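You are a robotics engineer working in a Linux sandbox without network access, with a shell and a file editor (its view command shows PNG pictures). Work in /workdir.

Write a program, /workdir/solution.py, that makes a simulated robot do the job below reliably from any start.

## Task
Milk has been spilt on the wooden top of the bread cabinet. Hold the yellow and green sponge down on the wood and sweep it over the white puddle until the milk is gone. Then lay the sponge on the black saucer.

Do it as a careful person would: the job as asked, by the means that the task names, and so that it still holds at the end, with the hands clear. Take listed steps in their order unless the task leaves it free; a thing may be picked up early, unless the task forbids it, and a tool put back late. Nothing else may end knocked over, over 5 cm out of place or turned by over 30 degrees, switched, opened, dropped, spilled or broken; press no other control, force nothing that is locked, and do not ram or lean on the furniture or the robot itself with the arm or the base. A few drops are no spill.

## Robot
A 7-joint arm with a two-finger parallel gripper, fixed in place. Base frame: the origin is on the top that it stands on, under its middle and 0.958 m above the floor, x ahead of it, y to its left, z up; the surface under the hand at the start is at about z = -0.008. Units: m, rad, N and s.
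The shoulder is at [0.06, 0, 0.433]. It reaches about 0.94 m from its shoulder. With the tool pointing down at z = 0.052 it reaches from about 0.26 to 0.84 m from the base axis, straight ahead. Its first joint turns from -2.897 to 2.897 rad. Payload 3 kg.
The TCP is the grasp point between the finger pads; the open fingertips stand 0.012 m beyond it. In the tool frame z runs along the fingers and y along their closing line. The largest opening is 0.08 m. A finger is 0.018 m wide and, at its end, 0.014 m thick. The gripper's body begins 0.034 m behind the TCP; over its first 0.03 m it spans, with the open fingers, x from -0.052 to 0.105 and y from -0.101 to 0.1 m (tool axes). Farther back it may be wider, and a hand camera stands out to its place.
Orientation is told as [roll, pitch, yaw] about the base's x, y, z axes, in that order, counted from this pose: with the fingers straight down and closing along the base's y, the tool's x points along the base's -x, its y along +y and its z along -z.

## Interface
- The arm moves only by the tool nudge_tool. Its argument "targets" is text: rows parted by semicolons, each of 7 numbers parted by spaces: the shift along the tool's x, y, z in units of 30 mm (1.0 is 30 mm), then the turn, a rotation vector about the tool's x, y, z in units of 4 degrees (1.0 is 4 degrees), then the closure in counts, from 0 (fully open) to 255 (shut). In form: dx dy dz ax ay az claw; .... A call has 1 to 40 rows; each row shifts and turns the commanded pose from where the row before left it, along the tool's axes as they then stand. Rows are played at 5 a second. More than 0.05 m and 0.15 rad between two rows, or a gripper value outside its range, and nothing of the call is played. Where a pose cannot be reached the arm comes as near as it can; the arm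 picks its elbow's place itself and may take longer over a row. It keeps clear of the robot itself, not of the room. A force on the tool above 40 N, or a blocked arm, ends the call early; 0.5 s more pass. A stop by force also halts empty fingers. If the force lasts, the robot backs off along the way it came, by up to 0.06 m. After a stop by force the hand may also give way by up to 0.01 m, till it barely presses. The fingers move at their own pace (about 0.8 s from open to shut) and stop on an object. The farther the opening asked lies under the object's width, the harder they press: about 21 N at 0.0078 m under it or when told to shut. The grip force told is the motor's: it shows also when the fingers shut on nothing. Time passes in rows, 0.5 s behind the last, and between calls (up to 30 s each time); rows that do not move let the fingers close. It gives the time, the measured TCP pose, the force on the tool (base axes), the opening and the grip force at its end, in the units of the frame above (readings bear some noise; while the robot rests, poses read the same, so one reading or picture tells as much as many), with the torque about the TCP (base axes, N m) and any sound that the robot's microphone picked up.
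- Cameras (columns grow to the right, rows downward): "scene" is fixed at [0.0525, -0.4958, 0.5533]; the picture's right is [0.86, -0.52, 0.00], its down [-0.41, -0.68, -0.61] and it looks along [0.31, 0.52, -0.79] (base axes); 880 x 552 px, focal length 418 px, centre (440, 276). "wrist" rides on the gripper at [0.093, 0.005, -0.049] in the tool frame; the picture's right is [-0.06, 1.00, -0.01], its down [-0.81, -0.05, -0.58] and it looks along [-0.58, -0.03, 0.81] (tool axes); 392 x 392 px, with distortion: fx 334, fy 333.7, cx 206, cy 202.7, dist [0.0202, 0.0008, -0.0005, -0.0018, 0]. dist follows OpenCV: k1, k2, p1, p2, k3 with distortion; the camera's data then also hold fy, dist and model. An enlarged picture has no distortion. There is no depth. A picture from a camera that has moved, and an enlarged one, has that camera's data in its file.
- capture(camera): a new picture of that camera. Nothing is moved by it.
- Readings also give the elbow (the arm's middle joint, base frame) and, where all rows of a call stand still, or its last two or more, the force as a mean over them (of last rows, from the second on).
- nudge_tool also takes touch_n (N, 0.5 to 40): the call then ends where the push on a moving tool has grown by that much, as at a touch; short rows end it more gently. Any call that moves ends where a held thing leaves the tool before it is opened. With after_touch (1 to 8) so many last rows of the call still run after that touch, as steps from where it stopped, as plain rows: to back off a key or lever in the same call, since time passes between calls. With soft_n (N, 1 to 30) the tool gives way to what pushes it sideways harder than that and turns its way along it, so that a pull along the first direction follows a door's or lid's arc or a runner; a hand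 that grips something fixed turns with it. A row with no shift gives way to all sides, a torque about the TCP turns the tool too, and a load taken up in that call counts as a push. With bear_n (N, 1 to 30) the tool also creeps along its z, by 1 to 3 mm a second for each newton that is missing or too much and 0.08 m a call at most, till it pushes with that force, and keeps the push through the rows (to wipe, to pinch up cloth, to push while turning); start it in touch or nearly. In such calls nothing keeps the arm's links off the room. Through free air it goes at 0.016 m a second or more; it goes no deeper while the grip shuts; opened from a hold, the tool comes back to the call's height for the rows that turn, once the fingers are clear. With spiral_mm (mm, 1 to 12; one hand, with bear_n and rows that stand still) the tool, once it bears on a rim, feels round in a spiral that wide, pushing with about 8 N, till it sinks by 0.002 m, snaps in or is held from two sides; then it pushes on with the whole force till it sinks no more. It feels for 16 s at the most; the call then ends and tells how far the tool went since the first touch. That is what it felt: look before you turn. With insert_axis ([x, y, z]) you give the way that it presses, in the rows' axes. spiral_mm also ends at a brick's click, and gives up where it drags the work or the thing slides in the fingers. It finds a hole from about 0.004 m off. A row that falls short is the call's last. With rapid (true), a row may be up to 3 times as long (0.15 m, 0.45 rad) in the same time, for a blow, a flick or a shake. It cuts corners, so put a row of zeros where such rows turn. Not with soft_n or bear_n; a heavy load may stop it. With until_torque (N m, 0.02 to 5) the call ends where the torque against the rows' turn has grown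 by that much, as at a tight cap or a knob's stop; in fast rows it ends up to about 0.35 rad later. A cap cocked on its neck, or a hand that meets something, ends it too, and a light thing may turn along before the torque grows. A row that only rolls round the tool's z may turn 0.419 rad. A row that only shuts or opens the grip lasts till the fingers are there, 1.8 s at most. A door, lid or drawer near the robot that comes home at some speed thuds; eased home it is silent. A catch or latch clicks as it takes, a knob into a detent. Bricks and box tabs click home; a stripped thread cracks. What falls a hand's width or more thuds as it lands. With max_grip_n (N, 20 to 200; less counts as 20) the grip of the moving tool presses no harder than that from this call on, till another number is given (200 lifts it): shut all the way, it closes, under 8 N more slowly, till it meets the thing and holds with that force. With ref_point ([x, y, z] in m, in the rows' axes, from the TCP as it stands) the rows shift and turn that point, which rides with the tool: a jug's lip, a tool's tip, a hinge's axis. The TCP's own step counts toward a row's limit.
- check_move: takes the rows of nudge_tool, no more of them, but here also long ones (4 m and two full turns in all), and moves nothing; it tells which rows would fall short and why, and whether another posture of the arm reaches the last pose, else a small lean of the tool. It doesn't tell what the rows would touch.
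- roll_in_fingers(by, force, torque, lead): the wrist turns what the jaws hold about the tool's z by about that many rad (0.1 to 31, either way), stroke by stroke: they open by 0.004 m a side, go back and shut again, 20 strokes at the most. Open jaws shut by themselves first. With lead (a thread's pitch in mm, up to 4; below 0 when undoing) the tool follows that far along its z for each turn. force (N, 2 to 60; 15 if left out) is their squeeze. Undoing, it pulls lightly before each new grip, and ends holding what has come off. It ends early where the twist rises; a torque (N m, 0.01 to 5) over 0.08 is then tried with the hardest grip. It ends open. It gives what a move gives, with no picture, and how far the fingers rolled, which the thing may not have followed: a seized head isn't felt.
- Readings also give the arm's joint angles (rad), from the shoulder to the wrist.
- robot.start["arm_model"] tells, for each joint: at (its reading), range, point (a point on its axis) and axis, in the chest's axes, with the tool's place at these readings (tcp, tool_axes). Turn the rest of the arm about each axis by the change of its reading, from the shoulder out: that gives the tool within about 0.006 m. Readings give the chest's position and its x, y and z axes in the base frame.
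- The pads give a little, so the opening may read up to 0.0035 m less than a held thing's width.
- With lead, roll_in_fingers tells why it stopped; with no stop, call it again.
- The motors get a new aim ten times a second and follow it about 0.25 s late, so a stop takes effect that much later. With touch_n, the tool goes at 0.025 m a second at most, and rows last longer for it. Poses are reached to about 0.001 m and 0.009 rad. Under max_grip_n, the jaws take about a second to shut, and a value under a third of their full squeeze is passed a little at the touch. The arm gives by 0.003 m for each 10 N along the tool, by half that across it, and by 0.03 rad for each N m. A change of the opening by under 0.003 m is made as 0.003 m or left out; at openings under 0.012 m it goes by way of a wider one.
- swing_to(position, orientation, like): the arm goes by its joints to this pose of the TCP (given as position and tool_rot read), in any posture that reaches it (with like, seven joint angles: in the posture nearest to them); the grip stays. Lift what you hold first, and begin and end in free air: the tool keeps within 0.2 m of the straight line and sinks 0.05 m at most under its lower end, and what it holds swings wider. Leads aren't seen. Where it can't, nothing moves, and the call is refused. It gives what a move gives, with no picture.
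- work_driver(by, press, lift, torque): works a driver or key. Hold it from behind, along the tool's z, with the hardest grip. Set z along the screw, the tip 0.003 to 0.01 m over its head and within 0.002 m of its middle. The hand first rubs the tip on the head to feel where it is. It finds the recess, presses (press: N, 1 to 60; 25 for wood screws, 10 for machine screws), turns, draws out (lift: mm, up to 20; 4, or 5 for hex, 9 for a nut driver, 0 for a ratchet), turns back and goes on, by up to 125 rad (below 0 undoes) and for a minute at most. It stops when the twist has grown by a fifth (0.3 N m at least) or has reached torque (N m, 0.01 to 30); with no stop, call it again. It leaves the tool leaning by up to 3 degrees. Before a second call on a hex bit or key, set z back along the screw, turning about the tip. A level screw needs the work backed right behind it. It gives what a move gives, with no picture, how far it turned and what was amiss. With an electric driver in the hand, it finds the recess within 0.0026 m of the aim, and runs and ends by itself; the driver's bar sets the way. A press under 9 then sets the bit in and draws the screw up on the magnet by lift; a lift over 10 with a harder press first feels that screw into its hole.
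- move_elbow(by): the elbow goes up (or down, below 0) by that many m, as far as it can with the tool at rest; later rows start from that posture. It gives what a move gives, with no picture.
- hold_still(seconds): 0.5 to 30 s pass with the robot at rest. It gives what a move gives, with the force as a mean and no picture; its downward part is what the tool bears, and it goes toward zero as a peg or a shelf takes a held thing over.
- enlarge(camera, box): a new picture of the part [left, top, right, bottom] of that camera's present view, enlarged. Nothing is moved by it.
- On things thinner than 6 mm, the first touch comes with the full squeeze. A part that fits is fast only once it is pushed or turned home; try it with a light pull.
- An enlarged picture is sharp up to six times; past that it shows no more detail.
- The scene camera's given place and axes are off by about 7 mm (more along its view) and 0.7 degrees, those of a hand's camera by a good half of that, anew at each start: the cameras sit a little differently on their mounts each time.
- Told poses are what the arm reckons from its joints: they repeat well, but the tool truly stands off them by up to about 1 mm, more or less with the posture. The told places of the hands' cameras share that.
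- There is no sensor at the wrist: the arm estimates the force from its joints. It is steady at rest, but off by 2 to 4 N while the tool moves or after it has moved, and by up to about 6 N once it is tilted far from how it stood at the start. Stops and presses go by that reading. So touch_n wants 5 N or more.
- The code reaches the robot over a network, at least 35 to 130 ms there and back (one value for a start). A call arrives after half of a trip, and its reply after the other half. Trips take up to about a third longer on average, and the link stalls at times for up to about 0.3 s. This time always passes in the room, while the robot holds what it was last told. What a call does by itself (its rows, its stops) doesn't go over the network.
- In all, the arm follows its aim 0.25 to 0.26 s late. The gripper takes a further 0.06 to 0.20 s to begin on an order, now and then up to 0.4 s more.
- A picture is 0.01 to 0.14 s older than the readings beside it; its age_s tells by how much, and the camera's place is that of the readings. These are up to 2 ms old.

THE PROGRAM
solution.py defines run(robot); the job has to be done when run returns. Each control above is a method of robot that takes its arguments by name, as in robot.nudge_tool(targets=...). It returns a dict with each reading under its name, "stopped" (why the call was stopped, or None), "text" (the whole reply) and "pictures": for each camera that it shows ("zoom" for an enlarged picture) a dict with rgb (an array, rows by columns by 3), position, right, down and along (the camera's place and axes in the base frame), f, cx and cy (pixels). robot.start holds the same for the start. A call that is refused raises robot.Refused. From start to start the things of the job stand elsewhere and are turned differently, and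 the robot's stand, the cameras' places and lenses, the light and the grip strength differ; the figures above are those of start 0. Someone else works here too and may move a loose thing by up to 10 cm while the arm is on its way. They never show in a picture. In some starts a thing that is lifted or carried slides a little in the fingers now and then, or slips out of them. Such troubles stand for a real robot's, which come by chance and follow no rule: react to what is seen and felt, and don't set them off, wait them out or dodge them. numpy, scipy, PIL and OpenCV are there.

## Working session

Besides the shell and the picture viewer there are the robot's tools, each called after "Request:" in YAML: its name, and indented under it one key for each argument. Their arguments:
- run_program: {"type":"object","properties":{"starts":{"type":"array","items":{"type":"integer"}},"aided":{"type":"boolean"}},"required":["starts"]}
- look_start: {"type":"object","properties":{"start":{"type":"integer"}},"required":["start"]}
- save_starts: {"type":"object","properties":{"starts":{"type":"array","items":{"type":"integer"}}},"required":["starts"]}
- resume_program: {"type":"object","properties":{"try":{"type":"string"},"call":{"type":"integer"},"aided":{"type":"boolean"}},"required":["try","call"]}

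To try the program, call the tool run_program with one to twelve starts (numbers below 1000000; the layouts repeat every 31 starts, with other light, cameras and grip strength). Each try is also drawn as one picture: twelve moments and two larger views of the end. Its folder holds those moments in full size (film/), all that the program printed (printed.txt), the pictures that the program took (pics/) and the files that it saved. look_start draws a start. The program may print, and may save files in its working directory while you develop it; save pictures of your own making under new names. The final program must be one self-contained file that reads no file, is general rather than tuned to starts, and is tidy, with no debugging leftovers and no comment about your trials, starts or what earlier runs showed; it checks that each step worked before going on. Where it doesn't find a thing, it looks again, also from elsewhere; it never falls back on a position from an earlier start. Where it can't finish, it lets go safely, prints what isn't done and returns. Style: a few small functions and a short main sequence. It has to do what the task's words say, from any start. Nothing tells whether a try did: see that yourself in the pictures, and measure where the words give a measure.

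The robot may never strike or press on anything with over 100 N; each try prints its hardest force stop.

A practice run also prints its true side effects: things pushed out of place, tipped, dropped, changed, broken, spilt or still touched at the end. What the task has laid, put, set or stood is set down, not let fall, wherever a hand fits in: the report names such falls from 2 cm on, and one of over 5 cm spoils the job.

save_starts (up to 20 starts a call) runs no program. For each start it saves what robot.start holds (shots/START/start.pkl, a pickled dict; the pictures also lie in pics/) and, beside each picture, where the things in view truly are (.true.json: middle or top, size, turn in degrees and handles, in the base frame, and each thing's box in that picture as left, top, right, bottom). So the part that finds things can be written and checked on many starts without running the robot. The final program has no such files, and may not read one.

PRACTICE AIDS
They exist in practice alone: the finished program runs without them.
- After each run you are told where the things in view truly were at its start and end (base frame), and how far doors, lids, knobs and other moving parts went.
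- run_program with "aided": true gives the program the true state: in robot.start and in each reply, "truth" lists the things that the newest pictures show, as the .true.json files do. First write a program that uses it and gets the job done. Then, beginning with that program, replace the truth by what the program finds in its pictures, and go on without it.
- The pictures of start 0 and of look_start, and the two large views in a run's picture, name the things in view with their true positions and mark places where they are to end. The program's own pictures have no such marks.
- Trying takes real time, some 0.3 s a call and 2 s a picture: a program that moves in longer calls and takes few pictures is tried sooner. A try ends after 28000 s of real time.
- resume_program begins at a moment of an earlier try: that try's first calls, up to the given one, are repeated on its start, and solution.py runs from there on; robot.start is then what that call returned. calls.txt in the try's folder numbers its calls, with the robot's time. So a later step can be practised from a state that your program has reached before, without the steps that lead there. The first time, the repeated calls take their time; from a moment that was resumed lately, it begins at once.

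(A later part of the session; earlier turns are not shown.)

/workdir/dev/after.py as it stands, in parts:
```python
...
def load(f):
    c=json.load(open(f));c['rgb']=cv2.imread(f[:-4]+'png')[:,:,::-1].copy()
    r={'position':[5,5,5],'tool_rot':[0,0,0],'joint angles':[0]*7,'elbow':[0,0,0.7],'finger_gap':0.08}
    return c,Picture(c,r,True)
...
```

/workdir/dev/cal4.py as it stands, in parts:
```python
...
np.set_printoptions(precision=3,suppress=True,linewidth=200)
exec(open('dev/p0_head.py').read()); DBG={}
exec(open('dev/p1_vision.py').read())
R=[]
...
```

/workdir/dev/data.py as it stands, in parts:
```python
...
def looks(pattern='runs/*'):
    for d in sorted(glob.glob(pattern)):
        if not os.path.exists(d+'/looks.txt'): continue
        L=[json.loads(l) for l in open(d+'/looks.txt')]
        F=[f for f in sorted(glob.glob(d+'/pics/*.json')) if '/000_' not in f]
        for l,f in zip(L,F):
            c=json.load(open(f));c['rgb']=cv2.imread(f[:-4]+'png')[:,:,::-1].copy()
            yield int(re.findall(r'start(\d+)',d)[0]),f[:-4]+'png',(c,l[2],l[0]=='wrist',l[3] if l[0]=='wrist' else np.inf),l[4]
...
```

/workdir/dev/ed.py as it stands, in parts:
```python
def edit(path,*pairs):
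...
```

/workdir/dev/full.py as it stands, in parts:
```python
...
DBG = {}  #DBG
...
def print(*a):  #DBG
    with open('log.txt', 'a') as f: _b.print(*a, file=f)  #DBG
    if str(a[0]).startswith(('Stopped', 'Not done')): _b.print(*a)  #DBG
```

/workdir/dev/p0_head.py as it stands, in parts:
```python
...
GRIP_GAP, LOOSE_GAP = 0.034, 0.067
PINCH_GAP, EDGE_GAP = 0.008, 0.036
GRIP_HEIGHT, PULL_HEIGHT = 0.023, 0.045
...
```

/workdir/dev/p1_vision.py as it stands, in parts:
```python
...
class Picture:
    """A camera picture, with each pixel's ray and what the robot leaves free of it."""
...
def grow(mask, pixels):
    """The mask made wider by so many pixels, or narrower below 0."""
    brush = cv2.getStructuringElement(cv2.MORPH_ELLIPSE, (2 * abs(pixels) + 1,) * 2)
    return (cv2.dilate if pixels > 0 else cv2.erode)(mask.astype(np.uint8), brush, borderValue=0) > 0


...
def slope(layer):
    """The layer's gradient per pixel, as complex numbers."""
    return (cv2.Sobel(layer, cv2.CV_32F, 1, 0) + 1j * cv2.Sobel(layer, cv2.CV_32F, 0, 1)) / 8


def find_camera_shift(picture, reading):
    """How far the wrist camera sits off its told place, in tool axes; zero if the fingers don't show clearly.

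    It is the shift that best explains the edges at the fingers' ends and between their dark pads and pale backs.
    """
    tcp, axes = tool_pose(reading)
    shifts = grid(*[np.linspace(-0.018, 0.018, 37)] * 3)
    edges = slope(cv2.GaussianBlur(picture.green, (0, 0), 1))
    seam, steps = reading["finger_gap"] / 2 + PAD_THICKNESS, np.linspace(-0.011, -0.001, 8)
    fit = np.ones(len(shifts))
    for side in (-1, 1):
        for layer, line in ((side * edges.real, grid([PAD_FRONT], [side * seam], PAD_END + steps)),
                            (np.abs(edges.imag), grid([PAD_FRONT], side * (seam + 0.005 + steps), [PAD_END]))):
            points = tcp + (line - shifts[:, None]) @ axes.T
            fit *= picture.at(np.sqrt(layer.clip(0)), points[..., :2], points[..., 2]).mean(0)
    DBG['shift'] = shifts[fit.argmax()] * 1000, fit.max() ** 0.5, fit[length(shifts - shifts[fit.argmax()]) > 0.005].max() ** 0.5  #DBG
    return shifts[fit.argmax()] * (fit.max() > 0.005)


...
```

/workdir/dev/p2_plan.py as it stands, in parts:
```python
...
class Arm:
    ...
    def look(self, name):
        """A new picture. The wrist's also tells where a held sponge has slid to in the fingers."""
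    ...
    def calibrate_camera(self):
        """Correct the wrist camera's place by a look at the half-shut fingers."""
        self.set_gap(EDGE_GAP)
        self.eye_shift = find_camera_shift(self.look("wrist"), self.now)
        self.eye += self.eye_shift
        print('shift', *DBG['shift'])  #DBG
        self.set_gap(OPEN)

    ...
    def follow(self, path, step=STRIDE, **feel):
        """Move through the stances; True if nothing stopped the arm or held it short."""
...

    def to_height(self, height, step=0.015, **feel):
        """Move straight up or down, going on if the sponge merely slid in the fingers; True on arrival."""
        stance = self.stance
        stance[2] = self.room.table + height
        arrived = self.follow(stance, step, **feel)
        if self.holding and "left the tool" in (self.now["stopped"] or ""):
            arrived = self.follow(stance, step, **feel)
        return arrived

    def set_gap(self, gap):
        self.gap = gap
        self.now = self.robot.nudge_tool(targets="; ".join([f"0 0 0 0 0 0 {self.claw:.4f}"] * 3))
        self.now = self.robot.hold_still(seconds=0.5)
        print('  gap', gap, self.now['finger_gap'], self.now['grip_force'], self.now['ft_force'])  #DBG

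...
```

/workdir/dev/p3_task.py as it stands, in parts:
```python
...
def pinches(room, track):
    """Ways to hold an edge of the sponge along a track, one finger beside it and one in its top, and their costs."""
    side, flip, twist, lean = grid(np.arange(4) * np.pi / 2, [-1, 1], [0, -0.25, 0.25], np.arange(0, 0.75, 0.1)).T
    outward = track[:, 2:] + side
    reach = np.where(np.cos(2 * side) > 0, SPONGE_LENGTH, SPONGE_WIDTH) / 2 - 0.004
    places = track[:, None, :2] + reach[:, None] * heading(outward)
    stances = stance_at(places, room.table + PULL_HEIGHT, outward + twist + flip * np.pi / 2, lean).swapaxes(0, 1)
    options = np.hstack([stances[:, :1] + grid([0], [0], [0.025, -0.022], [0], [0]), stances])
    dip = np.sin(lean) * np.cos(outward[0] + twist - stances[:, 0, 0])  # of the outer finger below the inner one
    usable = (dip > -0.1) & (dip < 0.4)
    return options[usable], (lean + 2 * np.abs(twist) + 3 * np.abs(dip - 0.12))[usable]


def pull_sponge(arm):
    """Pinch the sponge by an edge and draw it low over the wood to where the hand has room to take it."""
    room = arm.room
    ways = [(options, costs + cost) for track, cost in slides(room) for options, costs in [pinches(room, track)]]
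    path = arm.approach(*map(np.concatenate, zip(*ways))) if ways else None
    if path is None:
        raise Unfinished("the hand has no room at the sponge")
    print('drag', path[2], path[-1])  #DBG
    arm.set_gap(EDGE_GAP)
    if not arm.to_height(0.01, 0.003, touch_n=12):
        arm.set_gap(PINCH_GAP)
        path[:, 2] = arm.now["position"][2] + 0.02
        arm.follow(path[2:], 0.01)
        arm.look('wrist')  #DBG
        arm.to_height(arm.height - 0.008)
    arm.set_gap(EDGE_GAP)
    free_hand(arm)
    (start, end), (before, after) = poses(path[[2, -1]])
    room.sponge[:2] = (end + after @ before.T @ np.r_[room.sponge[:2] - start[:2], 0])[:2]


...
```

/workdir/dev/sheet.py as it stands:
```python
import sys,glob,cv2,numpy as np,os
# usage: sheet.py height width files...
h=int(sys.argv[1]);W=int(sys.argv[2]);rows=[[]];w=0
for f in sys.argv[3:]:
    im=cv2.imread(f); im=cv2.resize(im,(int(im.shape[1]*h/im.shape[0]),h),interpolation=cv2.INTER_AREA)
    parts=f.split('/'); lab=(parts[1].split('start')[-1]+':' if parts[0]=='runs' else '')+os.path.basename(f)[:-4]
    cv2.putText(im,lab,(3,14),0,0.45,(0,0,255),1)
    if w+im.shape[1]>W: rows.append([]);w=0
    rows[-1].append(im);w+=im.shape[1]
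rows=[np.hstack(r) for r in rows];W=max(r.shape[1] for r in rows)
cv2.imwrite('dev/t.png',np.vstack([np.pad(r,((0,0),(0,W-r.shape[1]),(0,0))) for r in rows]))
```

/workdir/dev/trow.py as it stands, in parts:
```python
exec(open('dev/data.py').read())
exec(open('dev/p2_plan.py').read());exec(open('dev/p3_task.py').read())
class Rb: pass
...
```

```bash
cd /workdir; python3 dev/sum.py 047; grep -h shift runs/047*/log.txt; python3 dev/drags.py 047; grep -v "route\|straighten\|wall" runs/047_start626775/log.txt | cut -c1-200 | head -70
```

```text
109 pu sa(0.89) sp NOAP DRAG sp h T11 o4 W(l0. f0.052 c0.068) d0 sa!(0.16) sa(0.85) sa(0.86)
462055 pu sa(0.92) wall(0.463>0.466,0.011) sp h T5 o3 W(l0. f0.052 c1.) d0 sa(0.91) MOVED sa(0.90) sa(0.88)
486371 pu sa(0.85) sp NOAP DRAG LEFT sp sp NOAP DRAG sp h T13 o3 W(l0. f0.052 c0.068) d0 sa(0.89) sa(0.82)
626775 pu sa(0.84) wall(0.425>0.431,0.011) sp NOAP DRAG LEFT sp NOAP DRAG LEFT sp! sp NOAP DRAG LEFT sp! sp NOAP DRAG LEFT sp NOAP DRAG LEFT sp NOAP DRAG sp h T10 o-8 W(l0. f0.052 c1.) d31 d0 sa(0.55) MOVED sa!(0.47) sa(0.88) sa(0.91)
642925 pu sa(0.90) sp NOAP DRAG LEFT sp sp NOAP DRAG LEFT sp sp NOAP DRAG sp h T11 o6 W(l0. f0.052 c1.) d0 sa(0.86) MOVED sa(0.80) sa(0.77)
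700011 pu sa(0.86) wall(0.472>0.468,0.011) sp h T5 o8 W(l0. f0.052 c1.) d0 sa(0.90) MOVED sa(0.88) sa(0.85)
700019 pu! pu sa(0.86) sp h T5 o15 W(l0. f0.052 c0.068) d0 sa(0.89) sa(0.90)
700024 pu! pu sa(0.89) wall(0.471>0.474,0.011) sp h T6 o7 W(l0. f0.052 c1.) d0 sa(0.90) sa(0.90)
700036 pu sa(0.89) wall(0.469>0.482,0.012) sp NOAP DRAG sp chk h T10 o2 W(l0. f0.052 c1.) d11 d0 sa(0.91) sa(0.86)
871678 pu sa(0.88) sp h T12 o14 W(l0. f0.052 c1.) d0 sa(0.92) sa(0.88)
873503 pu sa(0.89) sp NOAP DRAG sp h T11 o3 W(l0. f0.052 c0.068) d0 sa(0.88) sa(0.86)
941921 pu sa(0.81) wall(0.423>0.433,0.012) sp NOAP DRAG LEFT sp NOAP DRAG sp h T10 o-7 W(l0. f0.052 c1.) d39 d0 sa(0.78) MOVED sa(0.57) sa(0.85)
shift [ 4.  1. -1.] 0.17346343685600937 0.044467898071020175
shift [ 1. -1.  2.] 0.18222137828717086 0.052575204476895995
shift [-4. -4.  3.] 0.19283999321314285 0.0798671831554782
shift [ 7.  0. -1.] 0.1254188713060652 0.056181460171394346
shift [-2. -3. -4.] 0.16273234347269283 0.055903294252301325
shift [ 3. -2.  1.] 0.05804795190725884 0.027201368916766035
shift [-4. -1. -2.] 0.04256540206289198 0.04234990394334352
shift [-1. -1.  0.] 0.1502832575055386 0.07489040305355252
shift [ 0. -3.  2.] 0.1476694052841531 0.07802097818946734
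shift [ 0. -2. -4.] 0.18852684518928878 0.09631950398078082
shift [3. 2. 0.] 0.15278131005186354 0.05458461157390926
shift [-6. -5. 12.] 0.13207439759487907 0.11128957819595743
047_start109  lean 0.40 spin  3.35 twist  0.00 | way-az  0.06 way-long  1.42 | plan 80 turn -0.00 | got  78 side  -2 turn  0.04 w [0.06]| z 27 9.0 Fxy 1.7 Fz -0.7
047_start486371 lean 0.30 spin  3.43 twist -0.25 | way-az  1.37 way-long -0.73 | plan 110 turn  0.00 | got  17 side   1 turn -0.11 w [0.06]| z 29 7.9 Fxy 2.2 Fz -0.9
047_start486371 lean 0.30 spin  3.48 twist  0.00 | way-az  0.56 way-long -1.35 | plan 50 turn -0.00 | got  46 side  10 turn  0.13 w [0.06]| z 28 8.2 Fxy 0.5 Fz -0.2
047_start626775 lean 0.10 spin -1.09 twist -0.00 | way-az  0.41 way-long -0.06 | plan 30 turn  0.00 | got  -7 side   2 turn  0.05 w [0.06]| z 26 7.7 Fxy 0.7 Fz 0.7
047_start626775 lean 0.20 spin -1.05 twist  0.00 | way-az  0.39 way-long -0.13 | plan 50 turn  0.00 | got  -1 side  -2 turn  0.03 w [0.06]| z 21 8.3 Fxy 3.4 Fz 0.1
047_start626775 lean 0.20 spin -1.01 twist  0.00 | way-az  0.38 way-long -0.17 | plan 50 turn -0.00 | got   2 side   1 turn -0.08 w [0.06]| z 23 9.0 Fxy 2.3 Fz -2.1
047_start626775 lean 0.20 spin -1.09 twist  0.00 | way-az  0.40 way-long -0.08 | plan 30 turn  0.00 | got  13 side  -1 turn -0.01 w [0.06]| z 21 6.4 Fxy 2.5 Fz -1.3
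047_start626775 lean 0.10 spin -1.12 twist -0.00 | way-az  0.41 way-long -0.04 | plan 30 turn  0.00 | got  -4 side   2 turn -0.03 w [0.06]| z 25 6.0 Fxy 2.1 Fz -2.8
047_start626775 lean 0.10 spin -1.14 twist -0.00 | way-az  0.41 way-long -0.02 | plan 30 turn  0.00 | got  22 side   1 turn -0.04 w [0.06]| z 23 7.9 Fxy 3.1 Fz -2.4
047_start642925 lean 0.40 spin  2.93 twist -0.00 | way-az -0.36 way-long  1.42 | plan 80 turn -0.00 | got   4 side   1 turn  0.09 w [0.06]| z 27 9.0 Fxy 1.3 Fz -0.1
047_start642925 lean 0.40 spin  3.43 twist -0.00 | way-az  0.05 way-long  1.34 | plan 80 turn  0.00 | got   5 side  -4 turn  0.01 w [0.06]| z 29 9.1 Fxy 0.6 Fz 0.0
047_start642925 lean 0.30 spin  3.45 twist  0.00 | way-az  0.08 way-long  1.34 | plan 80 turn -0.00 | got  82 side  -1 turn -0.10 w [0.06]| z 29 8.7 Fxy 0.9 Fz -1.1
047_start700036 lean 0.20 spin  0.57 twist -1.57 | way-az -0.97 way-long -1.54 | plan 30 turn  0.00 | got  31 side  -2 turn -0.01 w [0.06]| z 26 10.3 Fxy 0.1 Fz 0.3
047_start873503 lean 0.40 spin  2.93 twist -0.00 | way-az -0.35 way-long  1.43 | plan 81 turn  0.00 | got  77 side   1 turn  0.03 w [0.06]| z 29 10.1 Fxy 2.6 Fz 0.9
047_start941921 lean 0.10 spin -1.09 twist  0.00 | way-az  0.41 way-long -0.07 | plan 30 turn  0.00 | got  -9 side  -1 turn  0.09 w [0.06]| z 25 6.8 Fxy 1.7 Fz 0.2
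047_start941921 lean 0.20 spin -1.00 twist  0.00 | way-az  0.39 way-long -0.18 | plan 30 turn -0.00 | got  26 side   3 turn -0.06 w [0.06]| z 25 6.3 Fxy 1.3 Fz -2.2
  gap 0.036 0.0358 0.2 [-0.1, 0.0, 0.1]
shift [ 7.  0. -1.] 0.1254188713060652 0.056181460171394346
  gap 0.08 0.08 0.2 [-0.1, 0.0, 0.0]
  t9 5 {} [-1.159  0.373  0.249  1.421  0.173] F [-1.2, 0.6, -1.3] g 0.08 0.0 q [-1.2 -0.1  0.   2.7  0.   0.7 -1.4]  []
locate puddle [ 0.317 -0.266] -> [ 0.309 -0.27 ] 
clutter 0 inf
  t12 14 {} [0.219 0.247 0.204 1.354 0.373] F [-1.2, -0.2, -1.9] g 0.08 0.0 q [-0.4 -0.2  0.7  2.9  0.2  0.7 -1.5]  []
locate saucer [0.226 0.148] -> [0.224 0.148] [0.838 0.224 0.148 0.874 0.979 0.886]
  t15 8 {} [0.334 0.314 0.185 0.529 0.071] F [-3.1, -1.1, -1.3] g 0.08 0.1 q [-0.5 -0.1  0.8  2.9  0.2  0.3 -0.6]  []
measured 0.42478442268689887 0.43088088774606986 0.011169614915877
  t20 18 {} [-1.802  0.234  0.104  0.786  0.356] F [0.0, 1.4, -3.6] g 0.08 0.0 q [-1.7  0.3 -0.1  2.9  0.1  0.3 -0.9]  []
locate sponge [ 0.022 -0.216] -> [ 0.014 -0.214  1.92   0.06 ] 
   no approach 54 0
  t24 9 {} [-1.749  0.245  0.088 -0.133  0.232] F [-2.4, 1.1, -1.1] g 0.08 0.1 q [-1.6  0.4 -0.   2.9  0.5  0.1 -0.2]  []
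  t28 9 {} [-1.698  0.255  0.07  -1.094  0.103] F [-3.6, 0.4, -1.3] g 0.08 0.0 q [-1.8  0.5  0.2  2.9  0.4 -0.2  0.7]  []
drag [-1.698  0.255  0.045 -1.095  0.1  ] [-1.655  0.283  0.045 -1.137  0.1  ]
  gap 0.036 0.0358 0.0 [-3.6, 0.3, -0.8]
  t35 20 {'touch_n': 12} [-1.695  0.256  0.026 -1.096  0.106] F [-1.1, 0.4, 7.7] g 0.0358 0.7 q [-1.8  0.7  0.2  2.8  0.4 -0.3  0.7] stopped in row 18: the force on the tool changed by as much as was 
  gap 0.008 0.0127 5.0 [-1.0, 2.3, 6.4]
  t39 6 {} [-1.697  0.255  0.036 -1.094  0.102] F [-0.7, -0.2, 0.7] g 0.007 3.6 q [-1.8  0.7  0.2  2.9  0.4 -0.3  0.7] stopped in row 2: the held thing left the tool; the commanded pose is now the mea
  t40 1 {} [-1.697  0.255  0.029 -1.094  0.104] F [0.1, -1.7, 6.5] g 0.0066 4.0 q [-1.8  0.7  0.2  2.8  0.4 -0.3  0.7]  []
  gap 0.036 0.0357 0.1 [0.7, -1.2, 4.8]
  t44 3 {} [-1.697  0.255  0.072 -1.093  0.104] F [-1.6, 0.7, -2.0] g 0.0358 0.1 q [-1.8  0.5  0.2  2.9  0.4 -0.2  0.7]  []
  gap 0.08 0.08 0.1 [-1.3, 0.6, -1.9]
  t50 2 {} [-1.619  0.262  0.113 -1.025  0.207] F [-2.3, 0.1, -1.2] g 0.08 0.0 q [-1.3  0.2 -0.2  2.9  0.4  0.2  0.8]  []
locate sponge [ 0.022 -0.243] -> [ 0.014 -0.207  1.966  0.06 ] 
   no approach 54 0
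  t54 2 {} [-1.694  0.247  0.07  -1.055  0.2  ] F [-0.9, -0.3, -2.1] g 0.08 0.0 q [-1.7  0.4  0.   2.9  0.1 -0.   1. ]  []
drag [-1.694  0.247  0.045 -1.052  0.2  ] [-1.63   0.294  0.045 -1.116  0.2  ]
  gap 0.036 0.0357 0.0 [-1.3, -0.5, -0.7]
  t61 20 {'touch_n': 12} [-1.694  0.247  0.021 -1.059  0.215] F [-1.5, 2.2, 8.3] g 0.036 1.1 q [-1.7  0.7  0.   2.8  0.1 -0.1  1. ] stopped in row 20: the force on the tool changed by as much as was a
  gap 0.008 0.0132 4.7 [-2.0, 4.5, 5.9]
  t65 8 {} [-1.696  0.245  0.029 -1.049  0.207] F [-1.7, 3.0, 0.1] g 0.0075 13.2 q [-1.7  0.6  0.   2.9  0.1 -0.1  0.9] stopped in row 1: the held thing left the tool; the commanded pose is now the me
  t66 1 {} [-1.697  0.245  0.024 -1.05   0.214] F [-0.5, 1.8, 9.9] g 0.0092 9.2 q [-1.7  0.7  0.   2.8  0.1 -0.1  1. ]  []
  gap 0.036 0.0362 0.2 [-0.6, 1.0, 7.0]
  t71 4 {} [-1.698  0.244  0.07  -1.049  0.211] F [-1.8, 0.9, -1.2] g 0.0362 0.1 q [-1.7  0.4  0.   2.9  0.1 -0.   0.9]  []
  gap 0.08 0.08 0.0 [-1.8, 1.0, -1.1]
  t75 2 {} [-1.654  0.274  0.106 -0.965  0.196] F [-0.7, 2.0, -1.8] g 0.08 0.0 q [-1.6  0.3 -0.   2.9  0.1  0.1  0.9]  []
locate sponge [ 0.027 -0.255] -> None 
  t76 3 {} [-1.715  0.243  0.104 -0.729  0.428] F [-2.2, -0.5, -1.9] g 0.08 0.0 q [-1.7  0.3 -0.   2.9  0.   0.4  0.7]  []
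locate sponge [ 0.013 -0.208] -> [ 0.012 -0.206  2.001  0.06 ] 
   no approach 54 0
  t80 4 {} [-1.695  0.245  0.071 -1.018  0.2  ] F [-1.5, 0.5, -0.8] g 0.08 0.1 q [-1.7  0.4  0.   2.9  0.2 -0.   0.9]  []
drag [-1.697  0.245  0.045 -1.014  0.2  ] [-1.633  0.292  0.045 -1.078  0.2  ]
  gap 0.036 0.0362 0.1 [-1.5, 0.3, -1.0]
  t87 21 {'touch_n': 12} [-1.695  0.246  0.023 -1.021  0.212] F [-2.0, 1.3, 9.0] g 0.0364 1.4 q [-1.7  0.7  0.   2.8  0.2 -0.1  0.9] stopped in row 20: the force on the tool changed by as much as was 
  gap 0.008 0.0085 5.6 [-2.2, 2.7, 5.3]
  t91 8 {} [-1.683  0.254  0.044 -1.025  0.198] F [-0.4, 2.3, -2.1] g 0.0081 3.9 q [-1.7  0.6  0.   2.9  0.2 -0.1  0.9] stopped in row 4: the held thing left the tool; the commanded pose is now the me
  t92 1 {} [-1.683  0.253  0.036 -1.025  0.198] F [0.0, 2.4, -0.3] g 0.0079 3.6 q [-1.7  0.6  0.   2.8  0.2 -0.1  0.9]  []
  gap 0.036 0.036 0.1 [0.0, 2.4, -0.5]
  t96 3 {} [-1.683  0.253  0.075 -1.024  0.197] F [-2.4, 2.4, -1.1] g 0.036 0.1 q [-1.7  0.4  0.   2.9  0.2 -0.   0.9]  []
  gap 0.08 0.08 0.0 [-2.4, 2.3, -0.9]
  t100 2 {} [-1.629  0.271  0.101 -0.929  0.189] F [-3.2, 1.4, -1.9] g 0.08 0.0 q [-1.5  0.3 -0.   2.9  0.1  0.1  0.8]  []
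locate sponge [ 0.025 -0.254] -> None 
  t101 3 {} [-1.694  0.24   0.11  -1.135  0.318] F [-1.5, 0.1, -1.7] g 0.08 0.1 q [-1.5  0.2 -0.1  2.9  0.2  0.3  1. ]  []
locate sponge [ 0.016 -0.212] -> [ 0.014 -0.208  1.923  0.06 ] 
   no approach 54 0
  t104 2 {} [-1.699  0.248  0.07  -1.095  0.207] F [-1.7, 2.9, -1.2] g 0.08 0.0 q [-1.7  0.4  0.   2.9  0.3 -0.   0.9]  []
drag [-1.699  0.248  0.045 -1.09   0.2  ] [-1.657  0.276  0.045 -1.132  0.2  ]
  gap 0.036 0.0358 0.1 [-2.5, 2.5, -1.4]
  t111 20 {'touch_n': 12} [-1.701  0.248  0.021 -1.093  0.211] F [-1.5, 1.1, 6.4] g 0.036 0.5 q [-1.7  0.7  0.1  2.8  0.3 -0.1  0.9] stopped in row 20: the force on the tool changed by as much as was 
  gap 0.008 0.0133 5.2 [-1.4, 3.8, 8.1]
  t115 6 {} [-1.685  0.257  0.041 -1.098  0.193] F [-2.0, 1.5, -1.3] g 0.0097 9.3 q [-1.7  0.6  0.1  2.8  0.3 -0.1  0.9] stopped in row 4: the held thing left the tool; the commanded pose is now the m
  t116 1 {} [-1.684  0.257  0.034 -1.101  0.193] F [-1.5, 0.4, 1.5] g 0.0097 9.4 q [-1.7  0.6  0.1  2.8  0.3 -0.1  0.9]  []
  gap 0.036 0.0357 0.0 [-1.4, 0.7, 0.9]
  t120 3 {} [-1.685  0.257  0.074 -1.1    0.191] F [-1.0, 2.6, -1.7] g 0.0357 0.1 q [-1.6  0.4  0.   2.9  0.3 -0.   0.9]  []
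  gap 0.08 0.08 0.1 [-1.0, 2.7, -1.7]
  t125 2 {} [-1.635  0.27   0.109 -1.257  0.258] F [-2.6, 2.2, -3.6] g 0.08 0.0 q [-1.6  0.3 -0.1  2.9  0.1  0.2  1.2]  []
locate sponge [ 0.022 -0.237] -> [ 0.017 -0.221  1.916  0.06 ] 
   no approach 54 0
```

```bash
cd /workdir; cat > dev/pinch.py <<'E'
import glob,re,sys
for f in sorted(glob.glob('runs/%s*/log.txt'%sys.argv[1])):
    L=open(f).read().split('\n')
    for i,l in enumerate(L):
        if l.startswith('drag'):
            o=[]
            for x in L[i+2:i+16]:
                if x.startswith('  gap 0.03') or x.startswith('  gap 0.04'): break
                if x.startswith('  gap'): o.append('shut %s %s'%tuple(x.split()[2:4]))
                elif x.startswith('  t'): 
                    g=re.search(r' g (\S+) (\S+)',x); z=float(re.findall(r'-?\d+\.?\d*',x.split('}')[1])[2])
                    o.append('z%.0f g%.0f/%s%s'%(z*1000,float(g[1])*1000,g[2],' LEFT' if 'left the' in x else ''))
            a=re.findall(r'-?\d+\.?\d*',l)
            print(f[5:-8].ljust(16),'spin',a[3],'lean',a[4],' | '.join(o))
E
python3 dev/pinch.py 04[237]; python3 dev/pinch.py 03[134]
```

```text
042_start195983  spin 2.335 lean 0.2 z19 g36/0.8 | shut 0.0091 4.4 | z36 g9/2.3 | z29 g8/2.0
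042_start599781  spin 1.079 lean 0.3 z25 g36/1.3 | shut 0.0109 11.8 | z43 g11/10.4 | z35 g11/10.5
042_start873503  spin 3.355 lean 0.4 z29 g36/0.1 | shut 0.0066 13.6 | z49 g8/2.0 | z41 g8/1.9
042_start941921  spin -1.12 lean 0.1 z25 g36/0.3 | shut 0.009 4.7 | z43 g8/2.8 | z35 g8/2.1
042_start941921  spin -1.11 lean 0.1 z29 g36/0.7 | shut 0.0086 2.8 | z49 g8/0.1 LEFT | z41 g8/0.0
042_start941921  spin -1.041 lean 0.1 z30 g36/0.2 | shut 0.0082 2.9 | z46 g8/0.1 LEFT | z38 g8/0.2
042_start941921  spin -1.085 lean 0.1 z30 g36/0.8 | shut 0.0078 3.2 | z50 g7/0.0 | z42 g7/0.2
042_start941921  spin -0.993 lean 0.1 z28 g36/0.1 | shut 0.0078 3.4 | z48 g7/0.1 | z40 g7/0.1
042_start941921  spin -0.889 lean 0.2 z28 g36/1.4 | shut 0.0078 1.9 | z48 g7/0.0 | z40 g7/0.0
042_start941921  spin -0.773 lean 0.2 z28 g36/0.8 | shut 0.008 2.7 | z48 g7/0.1 | z40 g7/0.1
042_start941921  spin -0.697 lean 0.2 z23 g36/0.4 | shut 0.0078 2.2 | z40 g8/1.7 | z34 g8/1.2
043_start192225  spin 0.565 lean 0.3 z27 g36/1.2 | shut 0.0091 12.4 | z44 g9/11.6 | z37 g9/11.6
043_start486371  spin 3.408 lean 0.3 z30 g36/0.4 | shut 0.0086 12.5 | z48 g8/0.0 LEFT | z41 g8/0.0
043_start486371  spin 2.691 lean 0.3 z29 g36/0.0 | shut 0.0084 7.2 | z49 g8/5.2 LEFT | z41 g8/5.1
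043_start486371  spin 2.652 lean 0.2 z29 g36/1.0 | shut 0.0084 12.4 | z50 g13/4.4 LEFT | z42 g8/13.3
043_start626775  spin -1.104 lean 0.1 z24 g36/0.7 | shut 0.0081 3.9 | z44 g8/3.7 | z37 g8/3.1
043_start642925  spin 2.937 lean 0.4 z28 g36/0.0 | shut 0.0087 12.2 | z46 g8/11.7 | z39 g8/11.3
047_start109     spin 3.353 lean 0.4 z27 g36/0.4 | shut 0.0099 8.1 | z45 g10/6.7 | z38 g10/6.5
047_start486371  spin 3.426 lean 0.3 z29 g36/0.2 | shut 0.009 10.9 | z47 g9/1.7 LEFT | z39 g8/1.6
047_start486371  spin 3.479 lean 0.3 z28 g36/0.5 | shut 0.0053 9.3 | z48 g9/1.5 | z41 g8/1.7
047_start626775  spin -1.095 lean 0.1 z26 g36/0.7 | shut 0.0127 5.0 | z36 g7/3.6 LEFT | z29 g7/4.0
047_start626775  spin -1.052 lean 0.2 z21 g36/1.1 | shut 0.0132 4.7 | z29 g8/13.2 LEFT | z24 g9/9.2
047_start626775  spin -1.014 lean 0.2 z23 g36/1.4 | shut 0.0085 5.6 | z44 g8/3.9 LEFT | z36 g8/3.6
047_start626775  spin -1.09 lean 0.2 z21 g36/0.5 | shut 0.0133 5.2 | z41 g10/9.3 LEFT | z34 g10/9.4
047_start626775  spin -1.116 lean 0.1 z25 g36/1.1 | shut 0.0083 4.7 | z42 g8/2.9 LEFT | z35 g8/2.9
047_start626775  spin -1.144 lean 0.1 z23 g36/1.0 | shut 0.0076 5.4 | z44 g7/4.1 | z36 g7/4.2
047_start642925  spin 2.927 lean 0.4 z27 g37/0.8 | shut 0.0133 3.5 | z46 g7/7.4 LEFT | z39 g8/7.5
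047_start642925  spin 3.426 lean 0.4 z29 g36/0.3 | shut 0.0085 12.1 | z45 g7/14.0 LEFT | z37 g7/14.0
047_start642925  spin 3.454 lean 0.3 z29 g36/0.6 | shut 0.0096 7.8 | z49 g9/5.9 | z42 g9/6.1
047_start700036  spin 0.57 lean 0.2 z26 g36/0.2 | shut 0.0099 9.1 | z43 g9/7.8 | z37 g9/7.6
047_start873503  spin 2.933 lean 0.4 z29 g36/0.2 | shut 0.0094 7.2 | z49 g9/6.0 | z42 g9/5.2
047_start941921  spin -1.094 lean 0.1 z25 g36/0.2 | shut 0.013 5.5 | z41 g13/3.4 LEFT | z33 g7/4.1
047_start941921  spin -1.002 lean 0.2 z25 g36/0.4 | shut 0.009 4.9 | z44 g9/3.1 | z36 g9/2.0
031_start1       spin 2.36 lean 0.2 z20 g37/1.1 | shut 0.011 8.8 | z37 g10/8.4 | z30 g10/8.1
031_start105     spin 3.43 lean 0.3 z28 g36/0.1 | shut 0.0101 8.3 | z48 g10/6.0 | z41 g10/5.6
031_start109     spin 2.924 lean 0.4 z30 g36/0.2 | shut 0.0084 5.9 | z47 g7/3.8 LEFT | z40 g7/3.3
031_start109     spin 2.943 lean 0.4 z29 g36/0.3 | shut 0.0091 5.8 | z50 g8/2.2 LEFT | z43 g8/2.0
031_start110     spin -1.087 lean 0.1 z24 g37/0.3 | shut 0.0091 11.5 | z41 g9/11.2 | z34 g9/11.1
031_start74      spin 3.428 lean 0.3 z28 g36/0.1 | shut 0.0105 8.3 | z45 g8/2.3 | z38 g8/2.8
031_start79      spin -1.079 lean 0.1 z24 g36/0.5 | shut 0.0092 11.1 | z42 g9/11.0 | z34 g9/10.8
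033_start635861  spin 1.592 lean 0.1 z29 g36/0.7 | shut 0.0101 9.6 | z47 g10/9.0 | z40 g10/9.2
033_start704469  spin 0.56 lean 0.2 z27 g36/0.1 | shut 0.0104 8.1 | z44 g10/5.5 | z37 g9/5.4
033_start810860  spin 1.063 lean 0.3 z25 g37/0.8 | shut 0.0104 10.6 | z44 g10/10.6 | z36 g10/10.1
034_start32551   spin 2.38 lean 0.2 z20 g36/0.9 | shut 0.0106 9.1 | z38 g10/8.7 | z30 g10/8.2
034_start380754  spin 3.429 lean 0.3 z29 g36/0.6 | shut 0.0102 8.6 | z47 g10/5.9 | z40 g10/5.5
```

```bash
cd /workdir; ls runs/047_start700011/pics | head -8; python3 dev/sheet.py 392 1600 runs/047_start700011/pics/00[0-4]_wrist.png runs/047_start700019/pics/00[0-4]_wrist.png
```

```text
000_scene.json
000_scene.png
000_wrist.json
000_wrist.png
003_wrist.json
003_wrist.png
009_wrist.json
009_wrist.png
```

View /workdir/dev/t.png

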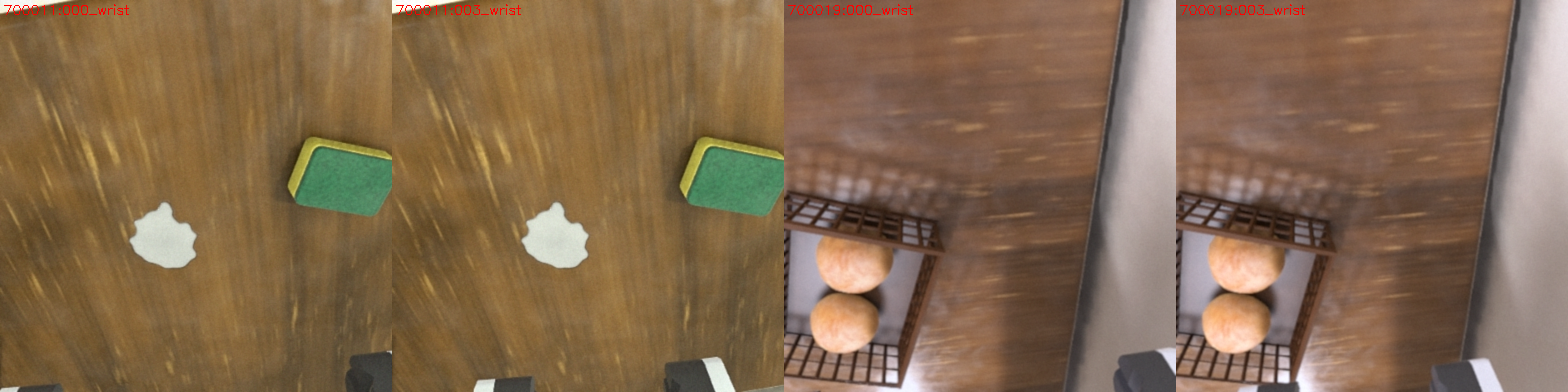

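```bash
cd /workdir; python3 - <<'E'
import sys; sys.path.insert(0,'dev')
from ed import edit
edit('dev/p1_vision.py',
('''def find_camera_shift(picture, reading):
    """How far the wrist camera sits off its told place, in tool axes; zero if the fingers don't show clearly.

    It is the shift that best explains the edges at the fingers' ends and between their dark pads and pale backs.
    """
''','''def find_camera_shift(before, picture, reading):
    """How far the wrist camera sits off its told place, in tool axes; zero if the fingers don't show clearly.

    Only the fingers have moved since the picture before. The shift is the one that best explains the new edges,
    at the fingers' ends and between their dark pads and pale backs.
    """
'''),
('''    edges = slope(cv2.GaussianBlur(picture.green, (0, 0), 1))
''','''    changed = grow(grow(np.abs(picture.green - before.green) > 0.15, -2), 6)
    edges = slope(cv2.GaussianBlur(picture.green, (0, 0), 1)) * changed
'''),
('fit.max() > 0.005)','fit.max() > 0.001)'))
edit('dev/p2_plan.py',
('''        self.set_gap(EDGE_GAP)
        self.eye_shift = find_camera_shift(self.look("wrist"), self.now)
''','''        before = self.look("wrist")
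        self.set_gap(SIGHT_GAP)
        self.eye_shift = find_camera_shift(before, self.look("wrist"), self.now)
'''),
('''    def to_height(self, height, step=0.015, **feel):
        """Move straight up or down, going on if the sponge merely slid in the fingers; True on arrival."""
        stance = self.stance
        stance[2] = self.room.table + height
        arrived = self.follow(stance, step, **feel)
        if self.holding and "left the tool" in (self.now["stopped"] or ""):
            arrived = self.follow(stance, step, **feel)
        return arrived
''','''    def reach(self, stance, step, **feel):
        """Move straight to a stance, going on if the sponge merely slid in the fingers; True on arrival."""
        arrived = self.follow(stance, step, **feel)
        if "left the tool" in (self.now["stopped"] or "") and (self.holding or self.now["grip_force"] > 1):
            arrived = self.follow(stance, step, **feel)
        return arrived

    def to_height(self, height, step=0.015, **feel):
        stance = self.stance
        stance[2] = self.room.table + height
        return self.reach(stance, step, **feel)
'''))
edit('dev/p3_task.py',
('''        arm.follow(path[2:], 0.01)
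''','''        for stance in path[2::2]:
            if not arm.reach(stance, 0.01):
                break
'''),
('(dip < 0.4)','(dip < 0.33)'))
edit('dev/p0_head.py',
('PINCH_GAP, EDGE_GAP = 0.008, 0.036','PINCH_GAP, EDGE_GAP, SIGHT_GAP = 0.013, 0.046, 0.036'))
E
cat > dev/cal3.py <<'E'
import pickle,cv2,numpy as np,sys,os,glob,time,json
np.set_printoptions(precision=3,suppress=True,linewidth=200)
exec(open('dev/p0_head.py').read()); DBG={}
exec(open('dev/p1_vision.py').read())
def cam(f):
    c=json.load(open(f[:-4]+'.json'));c['rgb']=cv2.imread(f)[...,::-1].copy();return c
for f in sorted(glob.glob('runs/04[56]*/fing.pkl')):
    (d,c),(d0,c0)=pickle.load(open(f,'rb'))
    s=find_camera_shift(Picture(c0,d0,True),Picture(c,d,True),d)
    print(f.split('start')[1][:-9].ljust(7),DBG['shift'][0],np.array(DBG['shift'][1:]))
for r in sorted(glob.glob('runs/047*')):
    d=json.loads(open(r+'/looks.txt').readline())[2]
    s=find_camera_shift(Picture(cam(r+'/pics/000_wrist.png'),d,True),Picture(cam(r+'/pics/003_wrist.png'),d,True),d)
    print(r,DBG['shift'][0],np.array(DBG['shift'][1:]))
E
python3 dev/cal3.py; sh dev/pickonly.sh
```

```text
195983  [-1.  2. -1.] [0.164 0.067]
462055  [ 1. -1.  2.] [0.163 0.051]
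462626  [-2.  0. -4.] [0.154 0.071]
476117  [-6. -5.  4.] [0.16  0.055]
518970  [ 2. -4. -1.] [0.122 0.067]
571717  [-2.  2.  5.] [0.143 0.058]
599781  [ 0. -1. -7.] [0.145 0.044]
796656  [ 2. -4.  1.] [0.124 0.055]
871678  [ 0. -2. -4.] [0.189 0.095]
873503  [3. 2. 0.] [0.149 0.049]
882522  [-4. -1.  5.] [0.117 0.058]
941921  [-6. -6. 12.] [0.148 0.09 ]
147156  [ 0.  2. -6.] [0.195 0.069]
190652  [ 4.  0. -5.] [0.112 0.048]
192225  [-5. -1.  2.] [0.125 0.045]
311300  [ 3. -6. -1.] [0.131 0.035]
456751  [-4.  0.  3.] [0.133 0.066]
486371  [-4. -4.  3.] [0.178 0.08 ]
523098  [ 4. -2. -2.] [0.108 0.045]
626775  [ 7.  0. -1.] [0.109 0.047]
642925  [-2. -3. -4.] [0.162 0.055]
808622  [3. 1. 1.] [0.101 0.036]
819705  [-2.  0.  2.] [0.11  0.061]
98731   [-1. -2.  0.] [0.099 0.054]
runs/047_start109 [ 4.  1. -1.] [0.164 0.044]
runs/047_start462055 [ 1. -1.  2.] [0.178 0.053]
runs/047_start486371 [-4. -4.  3.] [0.177 0.078]
runs/047_start626775 [ 7.  0. -1.] [0.092 0.051]
runs/047_start642925 [-2. -3. -4.] [0.163 0.055]
runs/047_start700011 [ 3. -2.  1.] [0.058 0.023]
runs/047_start700019 [14. -5. -3.] [0.024 0.023]
runs/047_start700024 [-1. -1.  0.] [0.125 0.042]
runs/047_start700036 [ 0. -3.  2.] [0.148 0.075]
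runs/047_start871678 [ 0. -2. -4.] [0.189 0.093]
runs/047_start873503 [3. 2. 0.] [0.153 0.048]
runs/047_start941921 [-6. -5. 12.] [0.132 0.092]
```

Request:
run_program:
  starts: [941921,486371,109,626775,873503,642925,700036,195983,599781,635861,32551,74]

```text
start 941921: the program ran to its end; ended at 74 s after 52 calls; force stops 0; side effects: sponge is still touched; picture: runs/048_start941921/film.png
truly, at the start (base frame, m): sponge middle [0.015, -0.216, 0.01]; saucer middle [0.223, 0.153, 0.005], turned -55.0 degrees; bread roll middle [0.594, -0.5, 0.021]; roll basket middle [0.654, -0.5, 0.029], turned 0.0 degrees
truly, at the end (base frame, m): sponge middle [0.026, -0.239, 0.044]; saucer middle [0.223, 0.153, 0.005], turned -55.0 degrees; utensil drawer middle [0.02, -0.085, -0.194], slid to 0.0 (shut 0.0, open 0.34)
truly, parts that move: utensil drawer slides from 0 (shut) to 340 (open) mm: 0 at the start, 0 to 0 on the way, 0 at the end
Stopped: picked.
Not done: wiping up the milk and laying the sponge on the saucer.

start 486371: the program ran to its end; ended at 80 s after 54 calls; force stops 0; side effects: sponge is still touched; picture: runs/048_start486371/film.png
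truly, at the start (base frame, m): sponge middle [0.022, -0.195, 0.015]; saucer middle [0.44, 0.009, 0.01], turned 16.0 degrees
truly, at the end (base frame, m): sponge middle [0.118, -0.261, 0.049]; saucer middle [0.44, 0.009, 0.01], turned 16.0 degrees; utensil drawer middle [0.056, -0.079, -0.189], slid to 0.0 (shut 0.0, open 0.34)
truly, parts that move: utensil drawer slides from 0 (shut) to 340 (open) mm: 0 at the start, 0 to 0 on the way, 0 at the end
Stopped: picked.
Not done: wiping up the milk and laying the sponge on the saucer.

start 109: the program ran to its end; ended at 70 s after 49 calls; force stops 0; side effects: sponge is still touched; picture: runs/048_start109/film.png
truly, at the start (base frame, m): sponge middle [0.037, -0.191, 0.015]; saucer middle [0.304, -0.111, 0.009], turned 56.0 degrees
truly, at the end (base frame, m): sponge middle [0.018, -0.267, 0.048]; saucer middle [0.304, -0.111, 0.009], turned 56.0 degrees
Stopped: picked.
Not done: wiping up the milk and laying the sponge on the saucer.

start 626775: the program ran to its end; ended at 73 s after 55 calls; force stops 0; side effects: sponge is still touched; picture: runs/048_start626775/film.png
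truly, at the start (base frame, m): sponge middle [0.015, -0.216, 0.01]; saucer middle [0.223, 0.153, 0.005], turned -55.0 degrees
truly, at the end (base frame, m): sponge middle [0.028, -0.25, 0.044]; saucer middle [0.223, 0.153, 0.005], turned -55.0 degrees
Stopped: picked.
Not done: wiping up the milk and laying the sponge on the saucer.

start 873503: the program ran to its end; ended at 66 s after 49 calls; force stops 0; side effects: sponge is still touched; picture: runs/048_start873503/film.png
truly, at the start (base frame, m): sponge middle [0.037, -0.191, 0.015]; saucer middle [0.304, -0.111, 0.009], turned 56.0 degrees
truly, at the end (base frame, m): sponge middle [0.018, -0.267, 0.049]; saucer middle [0.304, -0.111, 0.009], turned 56.0 degrees
Stopped: picked.
Not done: wiping up the milk and laying the sponge on the saucer.

start 642925: the program ran to its end; ended at 73 s after 49 calls; force stops 0; side effects: sponge is still touched; picture: runs/048_start642925/film.png
truly, at the start (base frame, m): sponge middle [0.037, -0.191, 0.015]; saucer middle [0.304, -0.111, 0.009], turned 56.0 degrees
truly, at the end (base frame, m): sponge middle [0.014, -0.264, 0.048]; saucer middle [0.304, -0.111, 0.009], turned 56.0 degrees
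Stopped: picked.
Not done: wiping up the milk and laying the sponge on the saucer.

start 700036: the program ran to its end; ended at 61 s after 50 calls; force stops 0; side effects: sponge is still touched; picture: runs/048_start700036/film.png
truly, at the start (base frame, m): sponge middle [0.008, 0.294, 0.013]; saucer middle [0.358, 0.262, 0.008], turned 171.0 degrees
truly, at the end (base frame, m): sponge middle [0.037, 0.317, 0.047]; saucer middle [0.358, 0.262, 0.008], turned 171.0 degrees; utensil drawer middle [0.107, 0.011, -0.191], slid to 0.0 (shut 0.0, open 0.34)
truly, parts that move: utensil drawer slides from 0 (shut) to 340 (open) mm: 0 at the start, 0 to 0 on the way, 0 at the end
Stopped: picked.
Not done: wiping up the milk and laying the sponge on the saucer.

start 195983: the program ran to its end; ended at 144 s after 95 calls; force stops 0; side effects: sponge is still touched; picture: runs/048_start195983/film.png
truly, at the start (base frame, m): sponge middle [0.231, 0.205, 0.006]; saucer middle [0.361, 0.172, 0.001], turned 168.0 degrees
truly, at the end (base frame, m): sponge middle [0.232, 0.198, 0.041]; saucer middle [0.361, 0.172, 0.001], turned 168.0 degrees
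Stopped: picked.
Not done: wiping up the milk and laying the sponge on the saucer.

start 599781: the program ran to its end; ended at 62 s after 47 calls; force stops 0; side effects: sponge is still touched; picture: runs/048_start599781/film.png
truly, at the start (base frame, m): sponge middle [0.207, -0.12, 0.015]; saucer middle [0.385, -0.163, 0.009], turned 72.0 degrees
truly, at the end (base frame, m): sponge middle [0.194, -0.198, 0.049]; saucer middle [0.385, -0.163, 0.009], turned 72.0 degrees
Stopped: picked.
Not done: wiping up the milk and laying the sponge on the saucer.

start 635861: the program ran to its end; ended at 42 s after 30 calls; force stops 0; side effects: sponge is still touched; picture: runs/048_start635861/film.png
truly, at the start (base frame, m): sponge middle [0.011, -0.2, 0.015]; saucer middle [0.455, 0.076, 0.009], turned -43.0 degrees; bread roll middle [0.748, -0.096, 0.026]
truly, at the end (base frame, m): sponge middle [0.011, -0.2, 0.049]; saucer middle [0.455, 0.076, 0.009], turned -43.0 degrees; utensil drawer middle [0.098, -0.199, -0.19], slid to 0.0 (shut 0.0, open 0.34)
truly, parts that move: utensil drawer slides from 0 (shut) to 340 (open) mm: 0 at the start, 0 to 0 on the way, 0 at the end
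Stopped: picked.
Not done: wiping up the milk and laying the sponge on the saucer.

start 32551: the program ran to its end; ended at 86 s after 58 calls; force stops 0; side effects: sponge is still touched; picture: runs/048_start32551/film.png
truly, at the start (base frame, m): sponge middle [0.231, 0.205, 0.006]; saucer middle [0.361, 0.172, 0.001], turned 168.0 degrees
truly, at the end (base frame, m): sponge middle [0.237, 0.202, 0.042]; saucer middle [0.361, 0.172, 0.001], turned 168.0 degrees
Stopped: picked.
Not done: wiping up the milk and laying the sponge on the saucer.

start 74: the program ran to its end; ended at 67 s after 48 calls; force stops 0; side effects: sponge is still touched; picture: runs/048_start74/film.png
truly, at the start (base frame, m): sponge middle [0.022, -0.195, 0.015]; saucer middle [0.44, 0.009, 0.01], turned 16.0 degrees
truly, at the end (base frame, m): sponge middle [0.117, -0.253, 0.049]; saucer middle [0.44, 0.009, 0.01], turned 16.0 degrees
truly, parts that move: utensil drawer slides from 0 (shut) to 340 (open) mm: 0 at the start, 0 to 0 on the way, 0 at the end
Stopped: picked.
Not done: wiping up the milk and laying the sponge on the saucer.
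```

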